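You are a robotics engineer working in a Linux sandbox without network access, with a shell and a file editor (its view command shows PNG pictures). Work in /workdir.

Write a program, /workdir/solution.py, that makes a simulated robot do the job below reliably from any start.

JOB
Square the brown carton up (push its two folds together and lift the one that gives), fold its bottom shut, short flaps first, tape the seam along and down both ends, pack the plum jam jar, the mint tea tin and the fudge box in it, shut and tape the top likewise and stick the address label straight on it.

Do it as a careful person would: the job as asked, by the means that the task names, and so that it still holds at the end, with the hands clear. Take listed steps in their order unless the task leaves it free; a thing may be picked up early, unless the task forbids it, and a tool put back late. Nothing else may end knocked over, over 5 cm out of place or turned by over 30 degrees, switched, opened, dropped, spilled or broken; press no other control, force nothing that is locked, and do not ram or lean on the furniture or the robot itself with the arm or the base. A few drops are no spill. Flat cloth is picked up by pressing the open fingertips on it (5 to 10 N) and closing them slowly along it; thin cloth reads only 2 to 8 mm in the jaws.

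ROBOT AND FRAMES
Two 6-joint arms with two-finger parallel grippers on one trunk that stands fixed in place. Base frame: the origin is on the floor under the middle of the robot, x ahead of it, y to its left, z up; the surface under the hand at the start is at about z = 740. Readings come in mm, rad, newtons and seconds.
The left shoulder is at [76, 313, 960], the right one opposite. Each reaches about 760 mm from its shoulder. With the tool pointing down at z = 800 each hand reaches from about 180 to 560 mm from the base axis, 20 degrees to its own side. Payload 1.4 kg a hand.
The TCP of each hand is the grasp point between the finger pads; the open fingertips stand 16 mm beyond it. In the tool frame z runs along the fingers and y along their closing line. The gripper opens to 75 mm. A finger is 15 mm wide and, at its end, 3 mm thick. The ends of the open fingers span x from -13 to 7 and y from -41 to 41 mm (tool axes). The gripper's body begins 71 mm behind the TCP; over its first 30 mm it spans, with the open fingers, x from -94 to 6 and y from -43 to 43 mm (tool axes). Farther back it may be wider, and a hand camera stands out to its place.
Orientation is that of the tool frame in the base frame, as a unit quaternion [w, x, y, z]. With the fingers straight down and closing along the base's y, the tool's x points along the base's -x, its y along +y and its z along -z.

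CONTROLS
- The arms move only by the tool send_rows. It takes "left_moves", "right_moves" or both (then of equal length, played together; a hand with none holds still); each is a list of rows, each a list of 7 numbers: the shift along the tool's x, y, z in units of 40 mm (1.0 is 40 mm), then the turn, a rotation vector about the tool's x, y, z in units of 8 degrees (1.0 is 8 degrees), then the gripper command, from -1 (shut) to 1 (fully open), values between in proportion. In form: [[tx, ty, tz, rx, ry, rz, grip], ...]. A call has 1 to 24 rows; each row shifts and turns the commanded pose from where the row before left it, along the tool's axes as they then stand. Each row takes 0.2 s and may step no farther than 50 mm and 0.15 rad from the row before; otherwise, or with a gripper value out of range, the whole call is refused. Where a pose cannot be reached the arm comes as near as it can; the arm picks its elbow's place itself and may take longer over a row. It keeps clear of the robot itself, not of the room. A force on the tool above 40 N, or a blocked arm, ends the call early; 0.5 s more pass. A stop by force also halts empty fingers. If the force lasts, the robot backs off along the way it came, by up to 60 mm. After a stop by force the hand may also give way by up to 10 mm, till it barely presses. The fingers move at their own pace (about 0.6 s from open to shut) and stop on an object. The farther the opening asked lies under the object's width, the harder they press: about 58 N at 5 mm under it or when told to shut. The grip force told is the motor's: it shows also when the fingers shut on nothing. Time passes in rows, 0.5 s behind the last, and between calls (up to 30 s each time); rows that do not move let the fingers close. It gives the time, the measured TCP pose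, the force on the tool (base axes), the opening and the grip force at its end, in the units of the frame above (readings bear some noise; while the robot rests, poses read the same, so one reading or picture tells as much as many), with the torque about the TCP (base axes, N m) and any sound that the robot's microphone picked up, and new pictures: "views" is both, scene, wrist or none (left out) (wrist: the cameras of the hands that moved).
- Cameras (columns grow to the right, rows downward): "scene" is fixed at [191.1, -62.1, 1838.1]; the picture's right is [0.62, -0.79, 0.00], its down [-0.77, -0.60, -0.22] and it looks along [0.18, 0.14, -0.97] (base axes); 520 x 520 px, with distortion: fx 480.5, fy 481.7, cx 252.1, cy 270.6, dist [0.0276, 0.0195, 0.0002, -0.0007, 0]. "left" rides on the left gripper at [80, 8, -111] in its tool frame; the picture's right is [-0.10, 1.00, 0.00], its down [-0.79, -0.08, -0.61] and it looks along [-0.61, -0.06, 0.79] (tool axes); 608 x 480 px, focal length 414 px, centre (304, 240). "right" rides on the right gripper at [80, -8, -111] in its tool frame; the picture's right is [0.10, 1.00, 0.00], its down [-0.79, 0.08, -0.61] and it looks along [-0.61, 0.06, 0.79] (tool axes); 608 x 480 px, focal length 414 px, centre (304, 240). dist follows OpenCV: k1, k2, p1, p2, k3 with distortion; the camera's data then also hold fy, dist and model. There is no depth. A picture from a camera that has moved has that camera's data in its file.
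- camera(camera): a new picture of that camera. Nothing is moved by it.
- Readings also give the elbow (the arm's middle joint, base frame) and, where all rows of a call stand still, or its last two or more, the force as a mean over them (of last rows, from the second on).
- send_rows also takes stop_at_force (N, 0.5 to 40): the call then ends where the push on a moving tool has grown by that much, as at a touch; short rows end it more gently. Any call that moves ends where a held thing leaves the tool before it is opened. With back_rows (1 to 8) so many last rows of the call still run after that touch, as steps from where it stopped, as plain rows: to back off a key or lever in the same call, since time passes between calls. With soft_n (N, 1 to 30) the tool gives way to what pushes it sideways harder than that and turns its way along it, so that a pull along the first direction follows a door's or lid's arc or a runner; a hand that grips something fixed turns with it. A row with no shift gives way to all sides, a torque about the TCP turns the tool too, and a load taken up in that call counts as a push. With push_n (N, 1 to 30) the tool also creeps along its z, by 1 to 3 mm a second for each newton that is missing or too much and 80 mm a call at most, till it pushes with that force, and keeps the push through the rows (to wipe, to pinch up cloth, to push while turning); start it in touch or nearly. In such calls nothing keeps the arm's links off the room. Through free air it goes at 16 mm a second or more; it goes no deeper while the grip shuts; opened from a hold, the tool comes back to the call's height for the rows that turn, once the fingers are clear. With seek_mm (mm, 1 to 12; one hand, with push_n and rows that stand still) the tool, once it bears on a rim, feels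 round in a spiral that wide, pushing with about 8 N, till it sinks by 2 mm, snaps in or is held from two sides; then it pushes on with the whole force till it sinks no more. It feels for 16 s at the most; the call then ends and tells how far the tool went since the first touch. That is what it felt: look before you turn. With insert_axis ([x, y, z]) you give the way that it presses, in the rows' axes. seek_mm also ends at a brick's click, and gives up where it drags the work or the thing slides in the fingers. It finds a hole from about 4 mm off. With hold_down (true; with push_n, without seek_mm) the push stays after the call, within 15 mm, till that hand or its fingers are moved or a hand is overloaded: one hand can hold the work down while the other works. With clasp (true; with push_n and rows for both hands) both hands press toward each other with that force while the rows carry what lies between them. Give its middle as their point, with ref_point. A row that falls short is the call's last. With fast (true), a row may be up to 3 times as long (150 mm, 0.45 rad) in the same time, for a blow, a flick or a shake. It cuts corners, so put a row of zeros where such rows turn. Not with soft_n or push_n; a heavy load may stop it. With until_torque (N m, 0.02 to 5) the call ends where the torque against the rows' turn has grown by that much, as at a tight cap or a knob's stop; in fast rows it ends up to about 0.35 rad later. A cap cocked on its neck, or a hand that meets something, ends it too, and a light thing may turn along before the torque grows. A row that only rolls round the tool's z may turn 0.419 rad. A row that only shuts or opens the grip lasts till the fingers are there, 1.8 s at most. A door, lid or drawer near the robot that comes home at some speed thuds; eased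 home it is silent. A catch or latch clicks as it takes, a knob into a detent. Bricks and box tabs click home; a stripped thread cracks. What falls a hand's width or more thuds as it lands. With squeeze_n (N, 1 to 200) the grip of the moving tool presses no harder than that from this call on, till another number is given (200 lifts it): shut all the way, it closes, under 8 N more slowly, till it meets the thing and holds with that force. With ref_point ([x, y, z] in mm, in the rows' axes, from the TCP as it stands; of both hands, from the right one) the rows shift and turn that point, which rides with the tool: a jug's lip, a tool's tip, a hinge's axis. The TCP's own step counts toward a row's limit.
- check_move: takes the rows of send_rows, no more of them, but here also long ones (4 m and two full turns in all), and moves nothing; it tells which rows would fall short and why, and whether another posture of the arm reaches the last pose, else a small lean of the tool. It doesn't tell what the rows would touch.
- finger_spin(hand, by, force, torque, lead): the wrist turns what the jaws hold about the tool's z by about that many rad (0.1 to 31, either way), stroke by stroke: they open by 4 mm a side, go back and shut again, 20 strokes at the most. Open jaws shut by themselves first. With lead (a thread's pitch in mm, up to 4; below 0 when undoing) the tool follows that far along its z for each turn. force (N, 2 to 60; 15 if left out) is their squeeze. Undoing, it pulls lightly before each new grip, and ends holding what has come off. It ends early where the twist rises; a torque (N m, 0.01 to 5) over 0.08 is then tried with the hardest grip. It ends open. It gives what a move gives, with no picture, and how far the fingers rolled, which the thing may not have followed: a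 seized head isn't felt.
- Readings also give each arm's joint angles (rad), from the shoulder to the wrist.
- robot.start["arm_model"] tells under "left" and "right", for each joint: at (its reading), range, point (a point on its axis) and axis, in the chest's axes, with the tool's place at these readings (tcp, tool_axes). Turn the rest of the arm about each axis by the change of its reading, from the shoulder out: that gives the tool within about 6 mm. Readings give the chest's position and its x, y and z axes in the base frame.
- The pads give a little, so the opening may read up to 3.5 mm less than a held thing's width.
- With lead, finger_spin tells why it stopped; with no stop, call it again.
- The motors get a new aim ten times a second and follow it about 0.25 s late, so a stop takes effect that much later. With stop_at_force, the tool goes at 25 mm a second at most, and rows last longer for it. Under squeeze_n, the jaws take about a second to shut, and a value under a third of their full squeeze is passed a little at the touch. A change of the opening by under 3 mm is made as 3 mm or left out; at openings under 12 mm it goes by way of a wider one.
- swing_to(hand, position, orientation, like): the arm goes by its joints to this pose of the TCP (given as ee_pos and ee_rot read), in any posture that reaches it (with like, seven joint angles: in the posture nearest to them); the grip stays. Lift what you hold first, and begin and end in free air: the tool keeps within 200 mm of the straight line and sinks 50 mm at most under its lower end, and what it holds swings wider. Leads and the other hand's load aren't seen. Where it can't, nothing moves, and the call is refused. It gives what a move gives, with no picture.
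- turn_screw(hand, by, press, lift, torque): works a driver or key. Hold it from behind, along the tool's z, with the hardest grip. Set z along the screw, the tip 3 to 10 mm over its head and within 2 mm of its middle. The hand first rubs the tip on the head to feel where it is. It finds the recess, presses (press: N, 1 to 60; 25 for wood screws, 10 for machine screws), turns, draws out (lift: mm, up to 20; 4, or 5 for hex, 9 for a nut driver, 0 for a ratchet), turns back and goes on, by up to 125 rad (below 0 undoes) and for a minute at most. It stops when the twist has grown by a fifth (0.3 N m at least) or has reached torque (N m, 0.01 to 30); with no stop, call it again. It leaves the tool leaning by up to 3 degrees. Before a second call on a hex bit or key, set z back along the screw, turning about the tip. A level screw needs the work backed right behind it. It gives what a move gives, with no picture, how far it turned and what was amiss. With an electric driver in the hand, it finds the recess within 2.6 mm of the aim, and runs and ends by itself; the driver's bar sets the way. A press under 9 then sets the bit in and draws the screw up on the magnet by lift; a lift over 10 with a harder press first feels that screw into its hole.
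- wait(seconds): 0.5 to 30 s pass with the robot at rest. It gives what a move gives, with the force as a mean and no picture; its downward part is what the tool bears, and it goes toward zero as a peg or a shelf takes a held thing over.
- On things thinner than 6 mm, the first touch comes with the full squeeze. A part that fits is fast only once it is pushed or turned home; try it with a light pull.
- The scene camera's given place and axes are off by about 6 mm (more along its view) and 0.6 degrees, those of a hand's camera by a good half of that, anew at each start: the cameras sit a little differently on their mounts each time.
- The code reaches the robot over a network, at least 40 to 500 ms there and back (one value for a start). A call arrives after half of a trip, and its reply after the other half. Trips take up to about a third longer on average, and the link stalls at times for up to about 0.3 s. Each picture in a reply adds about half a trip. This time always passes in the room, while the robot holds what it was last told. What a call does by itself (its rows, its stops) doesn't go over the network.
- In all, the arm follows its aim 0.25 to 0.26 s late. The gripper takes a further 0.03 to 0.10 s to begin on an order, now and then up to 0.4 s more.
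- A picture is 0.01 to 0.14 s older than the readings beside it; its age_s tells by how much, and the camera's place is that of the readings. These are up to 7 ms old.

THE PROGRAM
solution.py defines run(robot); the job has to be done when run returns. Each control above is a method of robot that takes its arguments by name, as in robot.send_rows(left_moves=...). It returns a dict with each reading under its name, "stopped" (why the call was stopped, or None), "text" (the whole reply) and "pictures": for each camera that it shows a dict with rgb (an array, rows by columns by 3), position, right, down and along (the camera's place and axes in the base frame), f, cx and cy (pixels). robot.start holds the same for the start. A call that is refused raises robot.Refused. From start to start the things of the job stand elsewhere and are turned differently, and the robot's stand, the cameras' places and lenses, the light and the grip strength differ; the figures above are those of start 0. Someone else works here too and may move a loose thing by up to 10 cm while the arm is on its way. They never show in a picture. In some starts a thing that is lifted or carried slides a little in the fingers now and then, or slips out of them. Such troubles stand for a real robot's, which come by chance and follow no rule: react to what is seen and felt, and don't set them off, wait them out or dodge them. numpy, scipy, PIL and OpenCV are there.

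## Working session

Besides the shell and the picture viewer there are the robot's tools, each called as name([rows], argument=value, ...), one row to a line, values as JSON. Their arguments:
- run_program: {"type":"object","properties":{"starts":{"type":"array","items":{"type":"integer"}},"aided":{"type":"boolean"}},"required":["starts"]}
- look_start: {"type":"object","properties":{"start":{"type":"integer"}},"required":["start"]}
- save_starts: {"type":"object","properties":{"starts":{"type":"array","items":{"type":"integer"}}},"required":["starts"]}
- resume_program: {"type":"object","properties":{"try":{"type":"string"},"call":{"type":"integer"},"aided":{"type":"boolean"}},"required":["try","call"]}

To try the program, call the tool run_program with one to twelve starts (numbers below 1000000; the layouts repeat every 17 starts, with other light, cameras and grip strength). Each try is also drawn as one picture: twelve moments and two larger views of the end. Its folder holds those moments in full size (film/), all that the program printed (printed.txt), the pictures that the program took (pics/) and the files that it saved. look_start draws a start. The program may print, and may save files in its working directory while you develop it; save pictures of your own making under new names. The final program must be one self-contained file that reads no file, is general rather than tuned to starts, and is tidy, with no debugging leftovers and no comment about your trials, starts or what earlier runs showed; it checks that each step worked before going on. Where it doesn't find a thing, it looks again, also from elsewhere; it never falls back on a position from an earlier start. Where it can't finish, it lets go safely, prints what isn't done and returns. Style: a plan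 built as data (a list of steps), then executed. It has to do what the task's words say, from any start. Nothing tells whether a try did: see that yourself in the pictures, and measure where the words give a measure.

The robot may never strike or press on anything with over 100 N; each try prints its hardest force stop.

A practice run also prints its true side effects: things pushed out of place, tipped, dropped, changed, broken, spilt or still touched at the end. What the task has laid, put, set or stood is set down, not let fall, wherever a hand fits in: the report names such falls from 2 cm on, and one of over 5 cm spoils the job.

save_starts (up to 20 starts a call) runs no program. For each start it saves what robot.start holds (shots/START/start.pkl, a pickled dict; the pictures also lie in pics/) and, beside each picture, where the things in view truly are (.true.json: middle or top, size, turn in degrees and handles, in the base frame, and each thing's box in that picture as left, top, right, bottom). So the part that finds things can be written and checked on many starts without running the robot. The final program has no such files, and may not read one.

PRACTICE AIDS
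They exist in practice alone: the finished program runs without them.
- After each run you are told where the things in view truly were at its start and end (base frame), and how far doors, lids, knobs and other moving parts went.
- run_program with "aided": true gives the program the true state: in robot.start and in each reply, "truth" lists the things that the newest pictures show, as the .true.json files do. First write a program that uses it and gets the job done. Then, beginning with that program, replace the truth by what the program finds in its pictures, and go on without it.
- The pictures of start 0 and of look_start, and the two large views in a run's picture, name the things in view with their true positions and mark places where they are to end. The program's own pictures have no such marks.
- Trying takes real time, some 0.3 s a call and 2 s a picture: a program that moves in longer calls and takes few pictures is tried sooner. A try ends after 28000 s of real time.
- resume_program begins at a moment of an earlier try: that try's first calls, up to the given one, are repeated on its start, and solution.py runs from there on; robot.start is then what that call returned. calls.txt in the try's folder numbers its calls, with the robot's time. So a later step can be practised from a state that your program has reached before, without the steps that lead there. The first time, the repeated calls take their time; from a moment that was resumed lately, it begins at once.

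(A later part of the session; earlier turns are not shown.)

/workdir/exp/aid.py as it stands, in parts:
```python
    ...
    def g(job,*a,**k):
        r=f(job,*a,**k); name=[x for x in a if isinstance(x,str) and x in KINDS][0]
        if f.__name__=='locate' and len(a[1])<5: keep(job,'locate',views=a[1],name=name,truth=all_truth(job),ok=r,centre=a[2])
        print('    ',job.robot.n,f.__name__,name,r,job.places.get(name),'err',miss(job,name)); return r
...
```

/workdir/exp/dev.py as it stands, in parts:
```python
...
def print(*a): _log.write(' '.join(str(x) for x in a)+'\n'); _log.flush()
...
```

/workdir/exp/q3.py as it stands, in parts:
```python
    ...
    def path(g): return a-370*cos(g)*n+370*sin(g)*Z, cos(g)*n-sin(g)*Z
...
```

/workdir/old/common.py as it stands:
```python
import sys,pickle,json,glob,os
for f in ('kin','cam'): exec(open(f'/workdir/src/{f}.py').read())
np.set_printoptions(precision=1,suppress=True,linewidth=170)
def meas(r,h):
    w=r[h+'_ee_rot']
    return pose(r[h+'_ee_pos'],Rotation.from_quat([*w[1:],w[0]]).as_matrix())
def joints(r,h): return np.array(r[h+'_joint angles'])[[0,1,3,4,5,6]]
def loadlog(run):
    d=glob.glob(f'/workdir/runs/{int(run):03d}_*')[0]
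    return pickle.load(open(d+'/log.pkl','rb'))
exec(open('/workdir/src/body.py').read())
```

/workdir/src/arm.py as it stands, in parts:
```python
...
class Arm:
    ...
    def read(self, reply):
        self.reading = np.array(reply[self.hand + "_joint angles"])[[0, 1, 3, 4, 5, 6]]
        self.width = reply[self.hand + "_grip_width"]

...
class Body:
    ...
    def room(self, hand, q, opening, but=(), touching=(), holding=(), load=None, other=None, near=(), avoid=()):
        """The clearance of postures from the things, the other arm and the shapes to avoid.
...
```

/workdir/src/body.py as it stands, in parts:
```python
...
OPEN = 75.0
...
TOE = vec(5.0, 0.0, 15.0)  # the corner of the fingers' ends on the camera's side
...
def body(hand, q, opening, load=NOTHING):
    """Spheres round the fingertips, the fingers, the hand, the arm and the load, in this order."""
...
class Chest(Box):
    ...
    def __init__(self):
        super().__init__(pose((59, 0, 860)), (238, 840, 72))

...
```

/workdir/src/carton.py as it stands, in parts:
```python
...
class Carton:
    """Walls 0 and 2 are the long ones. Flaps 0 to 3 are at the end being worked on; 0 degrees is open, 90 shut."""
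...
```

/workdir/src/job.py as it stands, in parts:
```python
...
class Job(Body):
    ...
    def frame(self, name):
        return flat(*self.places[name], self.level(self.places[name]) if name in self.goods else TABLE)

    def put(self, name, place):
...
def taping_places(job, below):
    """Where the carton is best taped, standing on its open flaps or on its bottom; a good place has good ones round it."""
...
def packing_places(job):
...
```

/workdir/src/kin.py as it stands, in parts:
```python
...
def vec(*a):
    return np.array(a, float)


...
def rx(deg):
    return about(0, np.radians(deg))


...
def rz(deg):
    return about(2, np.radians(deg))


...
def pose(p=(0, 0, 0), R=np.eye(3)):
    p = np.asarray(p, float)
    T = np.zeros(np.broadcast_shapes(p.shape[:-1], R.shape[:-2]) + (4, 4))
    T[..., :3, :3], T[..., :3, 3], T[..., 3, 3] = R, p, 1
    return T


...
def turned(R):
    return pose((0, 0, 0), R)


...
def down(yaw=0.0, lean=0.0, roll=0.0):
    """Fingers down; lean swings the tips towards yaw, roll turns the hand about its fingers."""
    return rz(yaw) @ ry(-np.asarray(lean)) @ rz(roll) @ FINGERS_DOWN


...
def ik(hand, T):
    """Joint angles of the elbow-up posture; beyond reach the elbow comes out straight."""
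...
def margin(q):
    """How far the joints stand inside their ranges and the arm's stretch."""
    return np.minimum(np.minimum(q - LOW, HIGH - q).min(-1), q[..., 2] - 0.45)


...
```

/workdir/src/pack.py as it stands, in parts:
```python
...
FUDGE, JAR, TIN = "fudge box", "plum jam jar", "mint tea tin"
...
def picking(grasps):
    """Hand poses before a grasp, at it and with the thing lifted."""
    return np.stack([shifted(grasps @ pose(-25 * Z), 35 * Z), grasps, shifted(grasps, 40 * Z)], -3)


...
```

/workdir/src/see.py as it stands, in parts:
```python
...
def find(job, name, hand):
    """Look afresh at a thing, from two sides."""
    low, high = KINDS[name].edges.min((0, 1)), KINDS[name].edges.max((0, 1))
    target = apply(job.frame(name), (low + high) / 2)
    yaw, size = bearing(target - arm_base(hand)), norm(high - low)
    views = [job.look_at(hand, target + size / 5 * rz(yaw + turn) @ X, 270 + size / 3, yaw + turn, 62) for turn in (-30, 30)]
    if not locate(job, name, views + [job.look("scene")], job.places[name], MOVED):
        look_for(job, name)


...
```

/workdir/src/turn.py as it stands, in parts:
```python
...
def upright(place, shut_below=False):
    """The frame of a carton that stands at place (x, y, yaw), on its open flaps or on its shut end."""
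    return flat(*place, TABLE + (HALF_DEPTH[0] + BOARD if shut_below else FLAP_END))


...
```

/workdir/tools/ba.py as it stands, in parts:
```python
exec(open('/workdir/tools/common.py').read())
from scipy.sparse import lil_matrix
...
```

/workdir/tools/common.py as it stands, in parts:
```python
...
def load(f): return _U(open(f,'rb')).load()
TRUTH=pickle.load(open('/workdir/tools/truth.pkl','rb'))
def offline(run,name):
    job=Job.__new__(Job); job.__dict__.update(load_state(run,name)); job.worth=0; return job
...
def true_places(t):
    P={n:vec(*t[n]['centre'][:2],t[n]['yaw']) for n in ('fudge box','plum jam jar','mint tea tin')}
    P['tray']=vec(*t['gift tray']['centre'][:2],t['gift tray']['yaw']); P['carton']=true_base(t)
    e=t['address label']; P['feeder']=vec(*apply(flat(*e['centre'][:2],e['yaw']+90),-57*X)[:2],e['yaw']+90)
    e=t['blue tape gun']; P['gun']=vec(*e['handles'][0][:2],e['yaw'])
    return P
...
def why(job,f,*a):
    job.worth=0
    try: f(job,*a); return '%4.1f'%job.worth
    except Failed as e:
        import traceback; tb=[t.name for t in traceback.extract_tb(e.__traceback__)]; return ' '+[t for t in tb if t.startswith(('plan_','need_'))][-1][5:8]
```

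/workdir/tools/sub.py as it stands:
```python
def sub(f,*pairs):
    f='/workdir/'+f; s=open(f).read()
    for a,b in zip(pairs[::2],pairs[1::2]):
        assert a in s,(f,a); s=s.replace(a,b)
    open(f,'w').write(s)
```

```bash
cd /workdir && cat > /tmp/e.py <<'E'
import sys; sys.path.insert(0,'/workdir/tools')
from sub import sub
sub('src/body.py','pose((59, 0, 860)), (238, 840, 72)','pose((50, 0, 834)), (224, 864, 66)')
sub('src/see.py','target + size / 5 * rz(yaw + turn) @ X','target - size / 8 * rz(yaw + turn) @ X')
E
python /tmp/e.py; cat > /tmp/a.py <<'E'
exec(open('/workdir/tools/common.py').read())
job=offline('87_6','17'); g=job.goods[FUDGE]; job.put(FUDGE,vec(588,474,-78)); print(job.places, job.carton.T)
for gr in g.grasps: print(why(job,plan_put_in,g,job.carton,gr), why(job,plan_pick,g,job.frame(FUDGE),gr))
print(packing_places(job), taping_places(job,True))
for p in packing_places(job):
    c=Carton(upright(p,True),90,[0]*4+[90]*4); print(p,[why(job,plan_put_in,g,c,gr) for gr in g.grasps])
E
python /tmp/a.py; cat src/turn.py
```

```text
{'table': array([617.8,   8.9,  -0.2]), 'leaflet': array([754.4,  -4.4,  -9.5]), 'tray': array([544.7, 463.2, -79.6]), 'feeder': array([ 476.1, -191.3,   -6.5]), 'gun': array([ 350.6, -447.2,   50.4]), 'carton': array([433.3, 174.7,  -5.3]), 'fudge box': array([588., 474., -78.]), 'plum jam jar': array([513.3, 403.4,  -0. ]), 'mint tea tin': array([486.9, 499.3,   0. ])} [[  0.9   0.3   0.  505.1]
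 [ -0.3   0.9  -0.   44.9]
 [ -0.    0.    1.  792.5]
 [  0.    0.    0.    1. ]]
-1.7  pic
-1.4  pic
-1.2  pic
[array([500.,  20., -20.]), array([500.,  45., -20.]), array([500.,  -5., -20.]), array([500.,  -5., -26.]), array([500.,  20., -26.]), array([515.,  20., -26.]), array([450.,  30., -20.]), array([450.,  30., -10.])] [[500.  20. -20.]
 [500.  45. -20.]
 [500.  -5. -20.]
 [500.  -5. -26.]
 [500.  20. -26.]
 [515.  20. -26.]
 [500.  45. -26.]
 [515.  45. -26.]]
[500.  20. -20.] ['-1.8', '-1.1', '-1.0']
[500.  45. -20.] ['-1.1', '-1.1', '-1.0']
[500.  -5. -20.] [' put', '-1.6', '-1.0']
[500.  -5. -26.] [' put', '-1.6', '-1.0']
[500.  20. -26.] ['-1.7', '-1.1', '-1.0']
[515.  20. -26.] [' put', '-1.4', '-1.0']
[450.  30. -20.] ['-1.1', '-1.1', '-1.0']
[450.  30. -10.] ['-1.1', '-1.1', '-1.0']

# ---------------------------------------------------------------- turning the carton

CLAMP_DIP = 0.19  # fingers that point down more steeply slide on a wall
CLAMP_OPENING, CLAMP_FORCE, CARTON_WEIGHT, SLIDING_FRICTION = 50.0, 7.0, 1.5, 0.3


def upright(place, shut_below=False):
    """The frame of a carton that stands at place (x, y, yaw), on its open flaps or on its shut end."""
    return flat(*place, TABLE + (HALF_DEPTH[0] + BOARD if shut_below else FLAP_END))


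def corners(carton):
    return np.vstack([apply(b.T, grid((-1, 1), (-1, 1), (-1, 1)).T * b.half) for b in carton.shapes()])


def tumbling(carton, goal, lifts):
    """The carton on its way to the goal, its lowest corner that high over the table."""
    way = [Carton(blend(carton.T, goal, s), carton.shear, carton.flaps) for s in np.linspace(0, 1, len(lifts))]
    for c, lift in zip(way, lifts):
        c.T = shifted(c.T, (TABLE + lift - corners(c)[:, 2].min()) * Z)
    return way


def plan_standing_up(job, carton, place):
    return job.best_of(lambda turn: plan_swinging_up(job, carton, upright(place) @ turned(rz(turn))), zip((0, 180)))


def plan_swinging_up(job, carton, goal):
    way = tumbling(carton, goal, (0, 5, 15, 20, 20, 15, 0))
    for c in way[1:]:
        job.need_room(c.shapes(), 10)
    job.need_table(*corners(way[-1]))
    along, slant, side, first, last = grid((-35, 0, 35), range(-80, 81, 10), (0, 180), (-8, -16, -24), (-8, 0, 8, 14))
    cost = abs(along) / 100 + abs(slant) / 120 + abs(first) / 40 + abs(last) / 20
    grasp = pinches(along, slant, side)
    bends = np.outer((1, 0.6, 0.2, 0, 0, 0, 0), first) + np.outer((0, 0, 0, 0, 0.3, 0.7, 1), last)
    poses = [c.frames()[6] @ turned(rx(-b)) @ grasp for c, b in zip(way, bends)]
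    poses[0] = pose((way[0].frames()[6] @ grasp)[:, :3, 3], poses[0][:, :3, :3])
    paths = np.stack([poses[0] @ pose(-60 * Z), *poses, poses[-1] @ pose(-60 * Z)], 1)
    walls = [c.shapes(but=(6,)) for c in (way[0], *way, way[-1])]
    return job.best_of(lambda hand: (hand, job.best(hand, paths, 40, cost, also=walls, but=("arm", "carton"))), zip(HANDS))


def stand_up(job, place):
    """Pinch the upper long flap of the bottom and stand the carton on its other end."""
    hand, path = plan_standing_up(job, job.carton, place)
    job.park(OTHER[hand])
    job.travel(hand, path[0], 40)
    job.ease(**{hand: path[1]})
    job.grasp(hand, 1, 7, "the flap", path[0])
    job.move(step=14, turn=4, hold=1, **{hand: path[2:-1]})
    job.expect(Carton(upright(place), job.carton.shear))
    job.release(hand, 30, path[-1])


def plan_clamping(job, carton, goal, level, lift):
    """Both hands' ways as they clamp the long walls: one with open fingers turns the carton, the other is its pivot."""
    way = tumbling(carton, goal, lift * vec(0, 0.7, 1, 1, 1, 0.7, 0))
    for c in way[1:]:
        job.need_room(c.shapes(), 10)
    job.need_table(*(corners(way[-1]) * 0.7 + goal[:3, 3] * 0.3))
    stages, off = [way[0], *way, way[-1]], np.outer(np.r_[35, np.zeros(len(way)), 35], Z)
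    shares, walls = np.r_[0, np.linspace(0, 1, len(way)), 1], [c.shapes() for c in stages]

    def faces(hand):
        out = -SIDE[hand] * np.sign(carton.T[1, 1]) * Y
        return np.array([c.T for c in stages]) @ pose(out * (SHORT / 2 + BOARD) + level * Z, axes_zx(out, X))

    def driving(hand):
        spin, *keys = grid(range(0, 360, 15), *[(-40, -26, -14, -7, 0, 7, 14, 26, 40)] * 3)
        tilts = np.array(keys).T @ [np.interp(shares, (0, 0.5, 1), k) for k in np.eye(3)]
        paths = faces(hand) @ touch_at(off, Z, rz(spin)[:, None] @ ry(tilts) @ FINGERS_DOWN)
        cost = np.abs(tilts).max(1) / 90 + np.ptp(tilts, axis=1) / 120 + 30 * np.maximum(-paths[..., 2, 2].min(1) - CLAMP_DIP, 0)
        return job.best(hand, paths[cost < 4], CLAMP_OPENING, cost[cost < 4], also=walls, but=("arm", "carton"))

    def pivoting(hand):
        F = faces(hand)
        slant, dip, roll = grid(range(-48, 49, 6), (0, 5, 8, 11), range(-180, 180, 20))
        R = down(bearing(-F[:, :3, 2].mean(0)) + slant, 90 - dip, roll)
        paths = touch_at((F @ pose(off))[:, :3, 3], F[:, :3, 2], R[:, None])
        return job.best(hand, paths, 0, abs(slant) / 70 + dip / 60, also=walls, but=("arm", "carton"))

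    def plan(driver):
        pivot = pivoting(OTHER[driver])
        return way[-1], driver, {driver: driving(driver), OTHER[driver]: pivot}

    return job.best_of(plan, zip(HANDS))


def clamp_and_carry(job, carton, driver, paths, drag):
    """Clamp the carton between the hands and lead it along the paths against a force of drag."""
    job.reach({h: P[0] for h, P in paths.items()}, {driver: CLAMP_OPENING, OTHER[driver]: 0})
    job.ease(**{h: blend(P[1], P[0], 0.15) for h, P in paths.items()})
    inward = {h: unit(carried(paths[OTHER[h]], TIP) - carried(paths[h], TIP)) for h in HANDS}
    pressing = {h: loaded(h, P, CLAMP_FORCE * inward[h]) for h, P in paths.items()}
    leading = {h: loaded(h, P, CLAMP_FORCE * inward[h] + drag / 2) for h, P in paths.items()}
    job.move(step=6, hold=1, **{h: [paths[h][1], pressing[h][1]] for h in HANDS})
    job.move(step=12, turn=4, hold=1, **{h: [*leading[h][1:-1], shifted(pressing[h][-2], -4 * Z)] for h in HANDS})
    job.move(step=8, **{h: paths[h][-2:] for h in HANDS})
    job.expect(carton)


def plan_setting_down(job, carton, places):
    """From its end, the carton goes on to stand on its taped bottom."""
    options = [(flat(*place) @ turned(ry(180)), level) for place in places for level in (-34, -40)]
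    return job.best_of(lambda goal, level: plan_clamping(job, carton, goal, level, 14), options, 3)


def turn_on_end(job, places):
    def plan(x, y, yaw, level):
        first = plan_clamping(job, job.carton, flat(x, y, yaw) @ turned(ry(90)), level, 14)
        plan_setting_down(job, first[0], places[:3])
        return first

    options = nearest(grid(range(440, 521, 20), range(-20, 61, 20), (-20, -10, 0), (-20, -34)).T, (480, 40, -10, -20))
    clamp_and_carry(job, *job.best_of(plan, options[:40], 3), CARTON_WEIGHT * Z)


def turn_open_end_up(job, places):
    carton, driver, paths = plan_setting_down(job, job.carton, places)
    clamp_and_carry(job, Carton(carton.T @ turned(ry(180)), 90, np.roll(carton.flaps, 4)), driver, paths, CARTON_WEIGHT * Z)


def shift_carton(job, places, weight):
    """Slide the upright carton to the first of the places where it can be brought."""
    options = [(flat(*place), level) for place in places for level in (34, 20)]
    carton, driver, paths = job.best_of(lambda goal, level: plan_clamping(job, job.carton, goal, level, 0), options, 2)
    way = carton.T[:3, 3] - job.carton.T[:3, 3]
    clamp_and_carry(job, carton, driver, paths, SLIDING_FRICTION * weight * way / max(norm(way), 10))
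```

```bash
cd /workdir && cat > /tmp/a.py <<'E'
exec(open('/workdir/tools/common.py').read())
job=offline('87_6','17'); g=job.goods[FUDGE]; job.put(FUDGE,vec(588,474,-78)); F=job.frame(FUDGE)
np.set_printoptions(precision=2)
for heading in (0,180):
  for roll in (-25,-15,0,15,25):
    lean=np.arange(-50,61,10.)
    G=F@turned(rz(heading))@pose((g.size[2]-22)*Z,rx(roll)@down(0,lean))@pose(-TOE)
    q=ik('left',picking(G)); print(heading,roll,margin(q).min(1), job.room('left',q[:,1],OPEN,but=('arm',FUDGE),touching=('table','tray')).round())
for s in range(17):
    t={x['name']:x for x in json.load(open(f'shots/{s}/pics/000_scene.true.json'))} if 0 else TRUTH[s]
    print(s,[(n[:5],[int(x) for x in t[n]['centre'][:2]],int(t[n]['yaw'])) for n in (FUDGE,JAR,TIN,'blue tape gun') if n in t])
E
python /tmp/a.py
```

```text
0 -25 [-0.4  -0.37 -0.36 -0.36 -0.36 -0.37 -0.39 -0.41 -0.45 -0.5  -0.56 -0.65] [-16. -12. -10.  -7.  -1.   4.   6.   0.  -6. -12. -17. -23.]
0 -15 [-0.27 -0.24 -0.22 -0.22 -0.22 -0.23 -0.25 -0.28 -0.33 -0.38 -0.46 -0.57] [-23. -26. -23. -24. -22. -16. -11.  -7.  -2.   5.  -4. -10.]
0 0 [-0.21 -0.21 -0.21 -0.21 -0.21 -0.21 -0.21 -0.21 -0.21 -0.21 -0.3  -0.45] [-24. -12.  -2.  -1.   3.   3.   8.  11.   2.  -7. -14. -16.]
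0 15 [ 0.25  0.52  0.65  0.58  0.52  0.46  0.38  0.3   0.2   0.07 -0.21 -0.33] [-19. -12. -12. -13. -16.  -9. -10.  -5.  -5.  -7.  -6. -26.]
0 25 [ 0.57  0.72  0.65  0.58  0.52  0.46  0.38  0.29  0.18  0.04 -0.15 -0.42] [-26. -16. -18. -18. -23. -21. -16. -12. -10. -13. -14. -18.]
180 -25 [-0.21  0.13  0.56  0.77  0.77  0.71  0.64  0.57  0.49  0.4   0.28  0.1 ] [-28. -11. -13. -13. -15. -17. -14. -11.  -9. -15. -18. -21.]
180 -15 [-0.21 -0.21 -0.    0.4   0.58  0.7   0.64  0.57  0.49  0.4   0.29  0.11] [-33. -20.  -7.  -6.  -8.  -9.  -4.  -3.  -6. -11. -13. -11.]
180 0 [-0.26 -0.21 -0.21 -0.21 -0.21 -0.21 -0.21 -0.21 -0.21 -0.21 -0.21 -0.21] [-16. -27. -26. -15.  -4.   5.  12.  17.   9.   2.  -4. -15.]
180 15 [-0.42 -0.35 -0.3  -0.27 -0.24 -0.23 -0.22 -0.22 -0.23 -0.25 -0.29 -0.36] [-28. -23. -16. -12. -14. -10. -10.  -6.  -2.  -7. -11. -13.]
180 25 [-0.52 -0.47 -0.43 -0.4  -0.38 -0.36 -0.35 -0.36 -0.36 -0.38 -0.42 -0.48] [-27. -28. -18.  -9.  -4.   6.   9.   9.   5.   0.  -5. -12.]
0 [('fudge', [512, 298], 179), ('plum ', [562, 210], 177), ('mint ', [457, 216], 177), ('blue ', [422, -552], -15)]
1 [('fudge', [559, 413], -174), ('plum ', [619, 331], -176), ('mint ', [515, 325], -176)]
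2 [('fudge', [635, 381], 122), ('plum ', [590, 291], 120), ('mint ', [537, 382], 120)]
3 [('fudge', [538, 345], -180), ('plum ', [590, 258], 178), ('mint ', [485, 262], 178)]
4 [('fudge', [416, 370], -47), ('plum ', [444, 467], -49), ('mint ', [513, 389], -49), ('blue ', [351, -447], -2)]
5 [('fudge', [613, 370], -40), ('plum ', [629, 470], -42), ('mint ', [707, 399], -42)]
6 [('fudge', [587, 472], 103), ('plum ', [514, 402], 101), ('mint ', [494, 505], 101)]
7 [('fudge', [544, 324], 59), ('plum ', [443, 323], 57), ('mint ', [499, 412], 57)]
8 [('fudge', [518, 424], -106), ('plum ', [616, 450], -108), ('mint ', [583, 350], -108)]
9 [('fudge', [543, 435], 104), ('plum ', [471, 364], 102), ('mint ', [450, 467], 102)]
10 [('fudge', [513, 320], -64), ('plum ', [568, 406], -66), ('mint ', [611, 310], -66)]
11 [('fudge', [641, -111], 100), ('plum ', [564, -176], 98), ('mint ', [550, -72], 98)]
12 [('fudge', [581, 362], -42), ('plum ', [600, 461], -44), ('mint ', [676, 388], -44)]
13 [('fudge', [505, -150], -47), ('plum ', [533, -53], -49), ('mint ', [602, -132], -49)]
14 [('fudge', [531, 415], 89), ('plum ', [442, 366], 87), ('mint ', [449, 470], 87)]
15 [('fudge', [339, 357], -57), ('plum ', [383, 449], -59), ('mint ', [438, 359], -59)]
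16 [('fudge', [516, 348], -116), ('plum ', [617, 356], -118), ('mint ', [567, 263], -118), ('blue ', [449, -531], 4)]
```

```bash
cd /workdir && cat src/square.py src/flaps.py src/label.py src/survey.py
```

```text
# ---------------------------------------------------------------- squaring the carton

TABLE_FRICTION = 0.55
FLAP_END = HALF_DEPTH[0] + FLAP
LOOSENED, PAST_SQUARE, FULLY_BENT = 44.0, 104.0, 135.0
BUT_CARTON = dict(but=("arm", "carton"), touching=("table",))


def lying(place, shear):
    return Carton(lying_pose(place, shear), shear)


def along_short_wall(shear, radius=SHORT, out=BOARD):
    """A point on the short wall that rises, in the frame of the wall that lies on the table."""
    return vec(0, -LONG / 2 - radius * cos(shear) - out * sin(shear), TABLE + BOARD + radius * sin(shear) - out * cos(shear))


def to_far_fold(shear):
    return unit(vec(0, LONG + SHORT * cos(shear), -SHORT * sin(shear)))


def plan_slide(job, carton, goal):
    start, end, paths = flat(*carton.base()), flat(*goal), {}
    top = TABLE + 2 * BOARD + SHORT * sin(carton.shear) * vec(0.2, 1)
    for hand, y, z in zip(HANDS, (80, -150), top):
        spots = np.array([[apply(F, (x, y, z + up)) for F, up in ((start, 50), (start, 0), (end, 0), (end, 50))]
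                          for x in (0, 45, 95)])
        options = touch_at(spots[:, None], Z, ATTITUDES[:, None]).reshape(-1, 4, 4, 4)
        other = body("left", ik("left", paths["left"]), 0).reshape(-1, 4) if paths else None
        paths[hand] = job.best(hand, options, 0, np.add.outer((0, 0.2, 0.5), LEAN / 60).ravel(), other=other,
                               but=("carton",) if paths else ("arm", "carton"), touching=("table",))
    return paths


def slide(job, goal):
    """Press on the flat carton with both hands and draw it to the goal."""
    paths = plan_slide(job, job.carton, goal)
    job.reach({h: P[0] for h, P in paths.items()}, 0)
    drag = {h: 5 * (1.1 * TABLE_FRICTION * unit(P[2, :3, 3] - P[1, :3, 3]) - Z) for h, P in paths.items()}
    job.move(step=8, hold=1, **{h: [P[1], loaded(h, P[1], -5 * Z), loaded(h, P[1], drag[h]), loaded(h, P[2], drag[h])]
                                for h, P in paths.items()})
    job.move(step=12, **{h: [loaded(h, P[2], -3 * Z), P[2], P[3]] for h, P in paths.items()})


def plan_loosening(job, carton):
    F = flat(*carton.base())
    slant, lean, side = grid((17, 22, 27, 32), range(0, 61, 10), (1, -1))
    pin = apply(F, (-FLAP_END - 9, -15, TABLE + 3))
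    left, = job.best("left", toes(pin, F[:3, 0], slant, lean, side)[:, None], 0,
                     abs(slant - 27) / 20 + abs(lean - 15) / 100, want=12, **BUT_CARTON)
    along, slant, lean, side = grid((-34, -20), (21, 28, 35, 42), range(0, 61, 10), (1, -1))
    folds = apply(F, vec(0, -LONG / 2 - SHORT - 10, TABLE + 3) + np.outer(along, X))
    right, = job.best("right", toes(folds, F[:3, 1], slant, lean, side)[:, None], 0,
                      abs(slant - 42) / 30 + abs(lean - 10) / 60 + abs(along + 20) / 100, want=12, **BUT_CARTON)
    job.need_table(pin, folds[0])
    return dict(left=left, right=right)


def loosen(job):
    """Dead flat, the folds only lock when pushed: hold the lower flap by its bare rim and raise the free fold."""
    ahead, across = flat(*job.carton.base())[:3, :2].T
    poses = plan_loosening(job, job.carton)
    job.reach({h: shifted(T, 40 * Z) for h, T in poses.items()}, 0)
    left, right = job.feel_down(**poses).values()
    job.move(step=6, left=[shifted(left, 6 * Z), shifted(left, 6 * Z - 18 * ahead)], right=[shifted(right, 2 * Z)] * 2)
    job.ease(left=shifted(left, 6 * Z + 3 * ahead))
    job.move(step=3, hold=1, left=shifted(left, 6 * Z + 15 * ahead))
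    pin = pose(job.arms["left"].pose[:3, 3] - 3 * Z, left[:3, :3])
    job.move(step=4, hold=1, left=[pin, loaded("left", pin, ahead - 11 * Z, TOE)])
    pinned = 1.3 < (apply(job.arms["left"].pose, TOE) - apply(left, TOE))[2] < 6.5
    right = shifted(right, 1.5 * Z + 9 * across)
    turn = flat(0, 0, bearing(ahead))[:3, :3]

    def lifted(shear):
        push = min(2 + shear / 6, 6) * turn @ to_far_fold(shear)
        way = turn @ (along_short_wall(shear) - along_short_wall(2))
        return loaded("right", shifted(right, way), push + Z, TOE), loaded("left", pin, ahead - 11 * Z - push * vec(0.5, 0.5, 0), TOE)

    if pinned:
        job.move(step=3, right=right)
        arc = [lifted(s) for s in np.linspace(2, LOOSENED, 8)]
        job.move(step=6, hold=3, right=[a[0] for a in arc], left=[a[1] for a in arc])
        job.move(step=10, right=[a[0] for a in arc[:1:-1]], left=[a[1] for a in arc[:1:-1]])
    job.move(step=10, left=[pin, shifted(pin, 6 * Z - 15 * ahead), shifted(pin, 50 * Z - 25 * ahead)],
             right=[shifted(right, 20 * Z - 5 * across), shifted(right, 25 * Z - 10 * across), shifted(right, 60 * Z - 10 * across)])
    if not pinned:
        raise Failed("the fingertip missed the lower flap's rim")


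def plan_bending(job, carton, shear):
    """The right hand's way with the free fold as the carton is bent to that shear, and the shears on it."""
    F = flat(*carton.base())
    shears = np.linspace(carton.shear, shear, int(shear - carton.shear) // 7 + 2)
    for s in shears[::-5]:
        job.need_room(lying(carton.base(), s).shapes(), 8)
    spots = [along_short_wall(s) + vec(-15, -3, -12) if s < 90 else along_short_wall(s, SHORT - 12, BOARD + 3) - 15 * X
             for s in shears]
    spots = apply(F, [spots[0] - 10 * Y] + spots)
    spots[:, 2] = np.maximum(spots[:, 2], TABLE + 6)
    slant, lean, side = grid((2, 8, 14, 20), range(0, 61, 10), (1, -1))
    options = np.stack([toes(p, F[:3, 1], slant, lean, side) for p in spots], 1)
    return job.best("right", options, 0, abs(slant - 14) / 20 + abs(lean - 10) / 100, want=12, **BUT_CARTON), shears


def bend(job, left, press, right, shears, seconds):
    """While the left hand holds, the right one pushes the free fold along its arc, and lets it back."""
    turn = rz(job.carton.base()[2])
    job.reach(dict(right=shifted(right[0], 45 * Z)), 0)
    job.ease(right=right[0])
    dips = np.interp(shears, (0, 90, FULLY_BENT), (-4, 27, 65))
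    sizes = np.interp(shears, (shears[0], shears[0] + 25, 100, 125, FULLY_BENT), (2, 6.5, 5.5, 6, 10))
    pushes = [size * turn @ vec(0, cos(dip), -sin(dip)) for size, dip in zip(sizes, dips)]
    job.move(step=7, hold=1, right=[loaded("right", shifted(T, 4 * turn @ Y), f, TOE) for T, f in zip(right[1:], pushes)],
             left=[loaded("left", left, -press * Z - f * vec(0.6, 0.6, 0), TOE) for f in pushes])
    job.call("wait", seconds=seconds)
    back = right[1:][shears > shears[-1] - 62][::-1]
    job.move(step=8, right=[*back, shifted(back[-1], 45 * Z - 15 * turn @ Y)])
    job.move(step=10, left=[left, shifted(left, -15 * left[:3, 2] + 5 * Z), shifted(left, -70 * left[:3, 2])])


def plan_pushing(job, carton):
    F = flat(*carton.base())
    stop = apply(F, (-15, LONG / 2 + 8, TABLE + 3))
    job.need_table(stop)
    slant, lean, side = grid((22, 30, 38, 46), range(0, 61, 10), (1, -1))
    left, = job.best("left", toes(stop, -F[:3, 1], slant, lean, side)[:, None], 0, abs(slant - 42) / 25 + lean / 100,
                     want=12, **BUT_CARTON)
    return left, *plan_bending(job, carton, PAST_SQUARE)


def push_folds(job):
    """One hand stops a fold; the other pushes the opposite fold towards it and lifts it till the carton is square."""
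    left, *way = plan_pushing(job, job.carton)
    job.reach(dict(left=shifted(left, 40 * Z)), 0)
    left = job.feel_down(left=left)["left"]
    job.move(step=8, left=loaded("left", left, -9 * Z, TOE))
    bend(job, left, 9, *way, 3)


def plan_setting(job, carton):
    place = carton.base()
    depth, k = grid((15, 28, 40), range(len(ATTITUDES)))
    R = ATTITUDES[k.astype(int)]
    spots = apply(flat(*place), np.c_[depth - FLAP_END, 0 * k + 15, 0 * k + TABLE + BOARD])
    touch = touch_at(spots, Z, R)
    options = np.stack([shifted(touch, 25 * Z - 60 * R[:, :, 2]), shifted(touch, 20 * Z), touch], 1)
    walls = [lying(place, s).shapes(but=(0, 4)) for s in (carton.shear, carton.shear, FULLY_BENT)]
    walls[2] += walls[0]
    left = job.best("left", options, 0, (40 - depth) / 40 + LEAN[k.astype(int)] / 80, want=12, also=walls, **BUT_CARTON)
    return left, *plan_bending(job, carton, FULLY_BENT)


def set_square(job):
    """The creases spring back, so hold the carton down from inside and bend it well past square."""
    left, *way = plan_setting(job, job.carton)
    job.reach(dict(left=left[0]), 0)
    job.move(step=10, left=[left[1], left[2], loaded("left", left[2], -13 * Z)])
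    bend(job, left[2], 13, *way, 15)

# ---------------------------------------------------------------- folding the flaps

FOLD_FORCE = np.array([(12.5, 9, 10.5), (8.5, 5.5, 3.8)] * 2)  # at 28, 55 and 85 degrees
FOLD_TO = vec(90, 104, 90, 104)
PUSH_RADIUS = vec(60, 56, 60, 56)
SPRING_BACK, SHUT = vec(14, 28, 42, 58), -5
STRADDLE, CREASE_DEPTH, CREASE_TO = 64.0, 34.0, 168.0
CATCH_ANGLE = 41.0  # from here on a long flap keeps the short ones down


def folded(carton, angles):
    """The carton with flaps at these angles; a short flap wedges it square as it goes in."""
    flaps = carton.flaps.copy()
    flaps[list(angles)] = list(angles.values())
    slack = np.clip((80 - flaps[[1, 3]].max()) / max(80 - carton.flaps[[1, 3]].max(), 1), 0.3, 1)
    return Carton(carton.T, 90 + (carton.shear - 90) * slack, flaps)


def pinches(along, slant, side, depth=22):
    """Grasps of a flap, in its frame."""
    return pose(np.c_[along, 0 * along - BOARD / 2, 0 * along + FLAP - depth], ry(slant) @ rz(side) @ FINGERS_DOWN)


def finger_edges(opening):
    """Both ends of each edge of the fingers' front parts, one finger after the other."""
    end = np.array([(6.5, 0, 15.5), (6.5, 3, 15.5), (-5.5, 3, 15.5), (-5.5, 0, 15.5)]) + opening / 2 * Y
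    root = np.array([(6.5, 0, -40), (6.5, 20, -40), (-57, 20, -40), (-57, 0, -40)]) + opening / 2 * Y
    edges = np.array([np.vstack([end, end]), np.vstack([np.roll(end, 1, 0), root])])
    return np.hstack([edges, edges * vec(1, -1, 1)])


def underside(R, opening, inward):
    """The fingers' lowest corner, and the height of their underside over it at every 2 mm inward from there."""
    edges = finger_edges(opening)
    toe = edges[0, (edges[0] @ R[:, 2, :, None])[..., 0].argmin(1)]
    a, b = (edges[:, None] - toe[:, None]) @ np.swapaxes(R, 1, 2)
    share = (np.arange(0, 25, 2)[:, None, None] - a @ inward) / ((b - a) @ inward + 1e-9)
    return toe, np.where(abs(share - 0.5) <= 0.501, a[..., 2] + share * (b - a)[..., 2], 99).min(-1).T


def plan_fold(job, hand, opening, carton, k, places=(-30, 0, 30)):
    """A hand's way with a flap: it bears down on the flap's edge, so that the table holds the carton, then on its face."""
    start = carton.flaps[k]
    angles = np.r_[start, start, start + (FOLD_TO[k] - start) * np.linspace(0, 1, 10) ** 1.2, FOLD_TO[k] - SPRING_BACK]
    stages = [folded(carton, {k: a}) for a in angles]
    faces = np.array([c.frames()[4 + k] for c in stages])
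    poses = tip_at(apply(faces[0], FLAP * Z), ATTITUDES)
    sink = give(hand, poses, Z) * FOLD_FORCE[k, 0]
    usable = (margin(ik(hand, poses)) > 0) & (sink < 90)
    attitudes = ATTITUDES[usable]
    toe, heights = underside(attitudes, opening, carton.frames()[k, :3, 1])
    slopes = np.minimum(np.degrees(np.arctan(np.diff(heights) / 2)), 90 - start)
    ledge = np.cumprod(slopes <= 40, 1)
    half = ledge.sum(1) // 2 * 2
    rating = (12 - half) / 6 + np.maximum((slopes * ledge).max(1) - 20, 0) / 20 + sink[usable] / 120
    tilt, along, n = grid((-20, 0, 20), places, np.flatnonzero((half >= 6) & (heights.min(1) > -0.1)))
    n = n.astype(int)
    R = np.stack([from_rotvec(np.outer(tilt * np.clip(a / 90, 0, 1), faces[0, :3, 0])) @ attitudes[n] for a in angles], 1)
    over, under = half[n, None], heights[n, half[n] // 2, None]
    on_face = np.clip((np.maximum.accumulate(angles) - 74) / (FOLD_TO[k] - 78), 0, 1) if start < 66 else np.ones(len(angles))
    radius = (FLAP - over * sin(angles) - under * cos(angles)) * (1 - on_face) + PUSH_RADIUS[k] * on_face
    radius -= (np.maximum.accumulate(angles) - angles) / 8
    edges = np.linspace(*finger_edges(opening), 9).reshape(-1, 3)
    edges = (edges - toe[n, None])[:, None] @ (np.swapaxes(R, -1, -2) @ faces[:, :3, :3])
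    stand_off = np.maximum(np.where(edges[..., 2] < FLAP - radius[..., None], edges[..., 1], 0).max(-1),
                           (over * cos(angles) - under * sin(angles)) * (1 - on_face))
    spots = np.stack(np.broadcast_arrays(along[:, None], -BOARD - stand_off, radius), -1)
    paths = faces @ pose(spots) @ turned(np.swapaxes(faces[:, :3, :3], 1, 2) @ R) @ pose(-toe[n, None])
    paths[:, :2] = shifted(paths[:, :2], np.outer((40, 8), Z))
    cost = rating[n] + abs(tilt) / 100 + abs(along) / 150 + stand_off[:, SHUT] / 12
    cost += np.sum(((stand_off < 0.5) & (angles < 68))[:, :SHUT], 1) / 2
    avoid = [c.shapes(but=(4 + k,) if k % 2 else (4, 5, 6, 7) if a > 60 else (4 + k, 5, 7)) for c, a in zip(stages, angles)]
    return hand, opening, job.best(hand, paths, opening, cost, want=10, avoid=avoid, but=("arm", "carton")), angles


def plan_crease(job, hand, carton, k):
    """The jaws go down astride a short wall, the inner finger taking the flap along, and pinch the fold."""
    def plan(tilt):
        along, slant, side = grid(range(-48, 49, 8), range(-50, 51, 5), (0, 180))
        R = rx(-tilt) @ ry(slant) @ rz(side) @ FINGERS_DOWN
        across = rx(-tilt) @ Y
        inner = np.array([(0, 44, 85), (0, 44, 42), (0, 36, -26), CREASE_DEPTH * vec(0, sin(CREASE_TO), cos(CREASE_TO))])
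        narrow = max(inner[-1] @ across, 6) + 2 * BOARD
        way = inner - np.outer((STRADDLE, STRADDLE, STRADDLE, narrow - 2 * BOARD), across) / 2
        paths = carton.frames()[k] @ tip_at(way + HALF_DEPTH[k] * Z + along[:, None, None] * X, R[:, None])
        cost = abs(along) / 150 + abs(slant) / 100 + abs(tilt) / 40
        avoid = [carton.shapes(but=(k, 4 + k))] * 4
        return hand, narrow, job.best(hand, paths, STRADDLE - 10, cost, want=18, avoid=avoid, but=("arm", "carton"))

    return job.best_of(plan, zip(range(-8, 33, 8)))


def plan_hold_down(job, hand, carton, short, k, others):
    """A fingertip's way to press a half open short flap down and to leave it under long flap k."""
    angles = np.linspace(carton.flaps[short], 94, 4)[[0, 0, 0, 1, 2, 3, 3, 3]]
    faces = np.array([folded(carton, {short: a}).frames()[4 + short] for a in angles])
    along, n = grid((-36, -24, -12, 0, 12, 24, 36), np.flatnonzero(LEAN <= 60))
    R = ATTITUDES[n.astype(int), None]
    spots = carried(faces, np.c_[along, 0 * along - BOARD, 0 * along + 52]).swapaxes(0, 1)
    paths = touch_at(spots + np.outer((50, 8, 0, 0, 0, 0, 20, 35), Z), -faces[:, :3, 1], R)
    paths = paths @ pose(np.outer((25, 0, 0, 0, 0, 0, 10, 50), -Z))
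    standing_by = carton.shapes(but=(4 + short,))
    coming = [folded(carton, {k: a}).shapes()[4 + k] for a in (30, 48, 65)] + [Balls(others)]
    return job.best(hand, paths, 0, abs(along) / 200, want=20, avoid=[standing_by] * 5 + [standing_by + coming] * 3,
                    also=[[folded(carton, {short: a}).shapes()[4 + short]] for a in angles], but=("arm", "carton"))


def plan_first_long_flap(job, carton, short):
    def plan(hand, opening, k):
        away = np.sign(carton.frames()[k, :3, 0] @ carton.frames()[short, :3, 1])
        fold = plan_fold(job, hand, opening, folded(carton, {short: 90}), k, away * vec(30, 55, 75))
        others = body(hand, ik(hand, fold[2][:SHUT][fold[3][:SHUT] < CATCH_ANGLE + 20][::2]), opening).reshape(-1, 4)
        return k, plan_hold_down(job, OTHER[hand], carton, short, k, others), fold

    return job.best_of(plan, itertools.product(HANDS, (0, 30), (0, 2)))


def press_flap(job, k, hand, opening, path, angles, pause=None):
    """Press a flap shut, harder where it resists; pause is called when it has come to CATCH_ANGLE."""
    job.travel(hand, path[0], opening)
    job.ease(**{hand: path[1]})
    forces = np.interp(angles, (28, 55, 85), FOLD_FORCE[k]) * np.clip((angles - angles[0] + 8) / (angles[0] + 8), 0, 1)
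    forces[SHUT + 1:] = forces[SHUT] * vec(0.5, 0.25, 0, 0)
    toe = finger_edges(opening)[0]
    toe = toe[apply(path[2], toe)[:, 2].argmin()]
    heights = carried(path[2:SHUT + 1], toe)[:, 2]
    first, middle = 2, max(np.abs(angles[:SHUT] - CATCH_ANGLE).argmin(), 2)
    for scale in (1, 1.2, 1.4):
        pressing = np.array([loaded(hand, T, -scale * force * Z) for T, force in zip(path, forces)])
        job.move(step=7, hold=1, **{hand: pressing[first:middle + 1]})
        first, reached = middle, np.interp(-apply(job.arms[hand].pose, toe)[2], -heights, angles[2:SHUT + 1])
        if reached > CATCH_ANGLE - 10:
            break
    if pause:
        pause()
    job.move(step=6, hold=1, **{hand: pressing[middle + 1:SHUT + 1]})
    return [*pressing[SHUT + 1:], shifted(path[-1], 60 * Z)]


def fold_flap(job, k):
    fold = job.best_of(lambda *how: plan_fold(job, *how, job.carton, k), itertools.product(HANDS, (0, 30)))
    job.park(OTHER[fold[0]])
    job.move(step=12, **{fold[0]: press_flap(job, k, *fold)})


def fold_first_long_flap(job, short):
    """A short flap springs half open, so one hand holds it down until a long one has come over it."""
    k, hold, fold = plan_first_long_flap(job, job.carton, short)
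    holder = OTHER[fold[0]]

    def let_go():
        job.move(step=14, **{holder: hold[-2:]})
        job.things["carton"] += folded(job.carton, {k: CATCH_ANGLE + 10}).shapes()[4 + k:5 + k]
        job.park(holder)

    job.park(fold[0])
    job.travel(holder, hold[0], 0)
    job.ease(**{holder: hold[1]})
    job.move(step=7, hold=1, **{holder: [loaded(holder, T, -force * Z) for T, force in zip(hold[2:], (0, 1.3, 2.6, 4))]})
    job.move(step=12, **{fold[0]: press_flap(job, k, *fold, let_go)})
    return k


def crease_flap(job, k):
    """A flap springs back by nearly half, so one that is pinched flat against its wall stays shut."""
    hand, narrow, path = job.best_of(lambda hand: plan_crease(job, hand, job.carton, k), zip(HANDS))
    job.park(OTHER[hand])
    job.travel(hand, path[0], STRADDLE)
    job.ease(**{hand: path[1]})
    job.move(step=8, hold=1, **{hand: loaded(hand, path[2], -2 * Z)})
    job.move(step=2, hold=1, opening=narrow, ramp=True, squeeze=200, **{hand: path[3]})
    job.move(step=2.5, hold=1, opening=STRADDLE, ramp=True, **{hand: path[2]})
    job.move(step=14, **{hand: path[0]})

# ---------------------------------------------------------------- the address label

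# The label's frame: origin in the middle of the edge that overhangs the feeder, x along the label.
LABEL, LABEL_LEVEL, LABEL_ASIDE = vec(114, 76), TABLE + 75, 24.0
LABEL_PINCH, LABEL_DROOP = 15.0, 12.0
LABEL_BALLS = np.array([(x, 0, z, 14) for x in (-28, 22) for z in (35, 65, 100)], float)


def plan_peeling(job, side):
    dip = np.arange(25.0, 56, 5)
    spots = np.array([(-35, 0, 24), (LABEL_PINCH, 0, 3), (LABEL_PINCH, 0, 40), (LABEL_PINCH + 10, 0, 125)])
    paths = flat(*job.places["feeder"], LABEL_LEVEL) @ tip_at(spots, down(0, 90 - dip, side)[:, None])
    return job.best("right", paths, 34, abs(dip - 30) / 25, but=("arm", "label"), touching=("feeder",))


def plan_laying(job, carton, side):
    """The label's far edge touches first and sticks; then the fingers swing down round it."""
    def plan(aside):
        far = seam_of(carton) @ flat(-LABEL[0] / 2, aside, 180)
        dip = np.arange(30.0, 46, 5)
        slopes = np.outer(dip + LABEL_DROOP, (1, 1, 0.7, 0.45, 0.25, 0.12, 0.12, 0.12))
        spots = (LABEL[0] - LABEL_PINCH) * np.stack([-cos(slopes), 0 * slopes, sin(slopes)], -1)
        spots += [45 * Z, 8 * Z, *np.zeros((4, 3)), (-22, 0, 3), (-50, 0, 25)]
        paths = far @ tip_at(spots, down(0, 90 - dip, side)[:, None])
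        return far, job.best("right", paths, 10, abs(dip - 35) / 30, want=8, but=("arm", "label"), touching=("carton",), load=NOTHING)

    return job.best_of(plan, zip((LABEL_ASIDE, -LABEL_ASIDE)))


def peel_label(job):
    def plan(side):
        plan_laying(job, job.carton, side)
        plan_peeling(job, side)
        return side

    job.park("left")
    find(job, "feeder", "right")
    side = job.best_of(plan, zip((90, -90)))
    path = approach(job, "right", "feeder", 34, lambda: plan_peeling(job, side))
    job.ease(right=path[1])
    job.grasp("right", -1, 3, "the label", path[0])
    job.move(step=8, hold=1, right=path[2:])
    job.things.pop("label")
    job.arms["right"].load, job.label_side = LABEL_BALLS, side


def lay_label(job):
    far, path = plan_laying(job, job.carton, job.label_side)
    job.travel("right", path[0])
    job.ease(right=path[1])
    job.move(step=6, hold=1, right=path[2:6])
    job.release("right", 10, *path[6:])
    job.label = far @ pose(-LABEL[0] * X)


def press_label(job):
    """Dab the label down from end to end; rubbing would drag the carton along."""
    def plan(hand):
        yaw, lean = grid(range(0, 360, 180), range(-50, 51, 10))
        spots = apply(job.label, np.outer(np.linspace(LABEL[0] - 9, 9, 6), X))
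        R = job.label[:3, :3] @ ry(lean) @ rz(yaw) @ FINGERS_DOWN
        paths = touch_at(spots, Z, R[:, None])
        return hand, job.best(hand, paths, 40, give(hand, paths[:, 0], Z) / 10, but=("arm",), touching=("carton",))

    hand, dabs = job.best_of(plan, zip(HANDS))
    job.park(OTHER[hand])
    job.travel(hand, shifted(dabs[0], 40 * Z), 40)
    way = [P for T in dabs for P in (shifted(T, 14 * Z), T, *[loaded(hand, T, -7 * Z)] * 3, T, shifted(T, 14 * Z))]
    job.move(step=12, **{hand: way + [shifted(dabs[-1], 50 * Z)]})

# ---------------------------------------------------------------- first look round

UNEXPLORED = [standing(flat(500, 0), (2000, 2000, 85)), standing(flat(800, 0), (420, 900, 275)),
              standing(flat(420, -630, -45), (230, 520, 275))]
SURVEY = [  # hand, target, distance, yaw, dip, roll
    ("left", (510, 370, 770), 380, 10, 55, 0),
    ("left", (520, 330, 770), 380, 40, 50, -60),
    ("left", (690, 100, 820), 430, -15, 25, 45),
    ("left", (700, 0, 850), 400, -45, 25, -50),
    ("left", (700, 0, 830), 480, -10, 40, 0),
    ("left", (430, 50, 745), 430, -40, 55, 0),
    ("left", (450, 50, 745), 400, -80, 50, 30),
    ("left", (520, -150, 780), 450, -35, 35, -60),
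    ("left", (700, -50, 850), 480, -30, 10, 70),
    ("left", (540, 330, 770), 360, -20, 50, 50),
    ("right", (420, -480, 760), 400, -25, 55, 0),
    ("right", (480, -330, 780), 370, -30, 50, 50),
    ("right", (500, -290, 790), 350, 20, 55, -50),
    ("right", (690, -100, 820), 430, 15, 25, -45),
    ("right", (700, 0, 850), 400, 45, 25, 50),
    ("right", (700, 0, 830), 480, 10, 40, 0),
    ("right", (430, 0, 745), 430, 40, 55, 0),
    ("right", (450, 0, 745), 400, 80, 50, -30),
    ("right", (700, 50, 850), 480, 30, 10, -70),
    ("right", (470, -400, 770), 380, 0, 45, 0),
]


def survey(job):
    job.things["unexplored"] = UNEXPLORED
    for hand in HANDS:
        job.swing(hand, job.arms[hand].q)
    job.views = [job.look_at(hand, vec(*target), *how) for hand, target, *how in SURVEY]
    job.points = calibrate(job.views, job.arms)
    for hand in HANDS:
        job.park(hand)
    job.views.append(job.look("scene"))
    for camera in (*HANDS, "scene"):
        views = [v for v in job.views if (v.hand or "scene") == camera]
        job.tints[camera] = table_tint(views)
        for view in views:
            view.tint = job.tints[camera]
```

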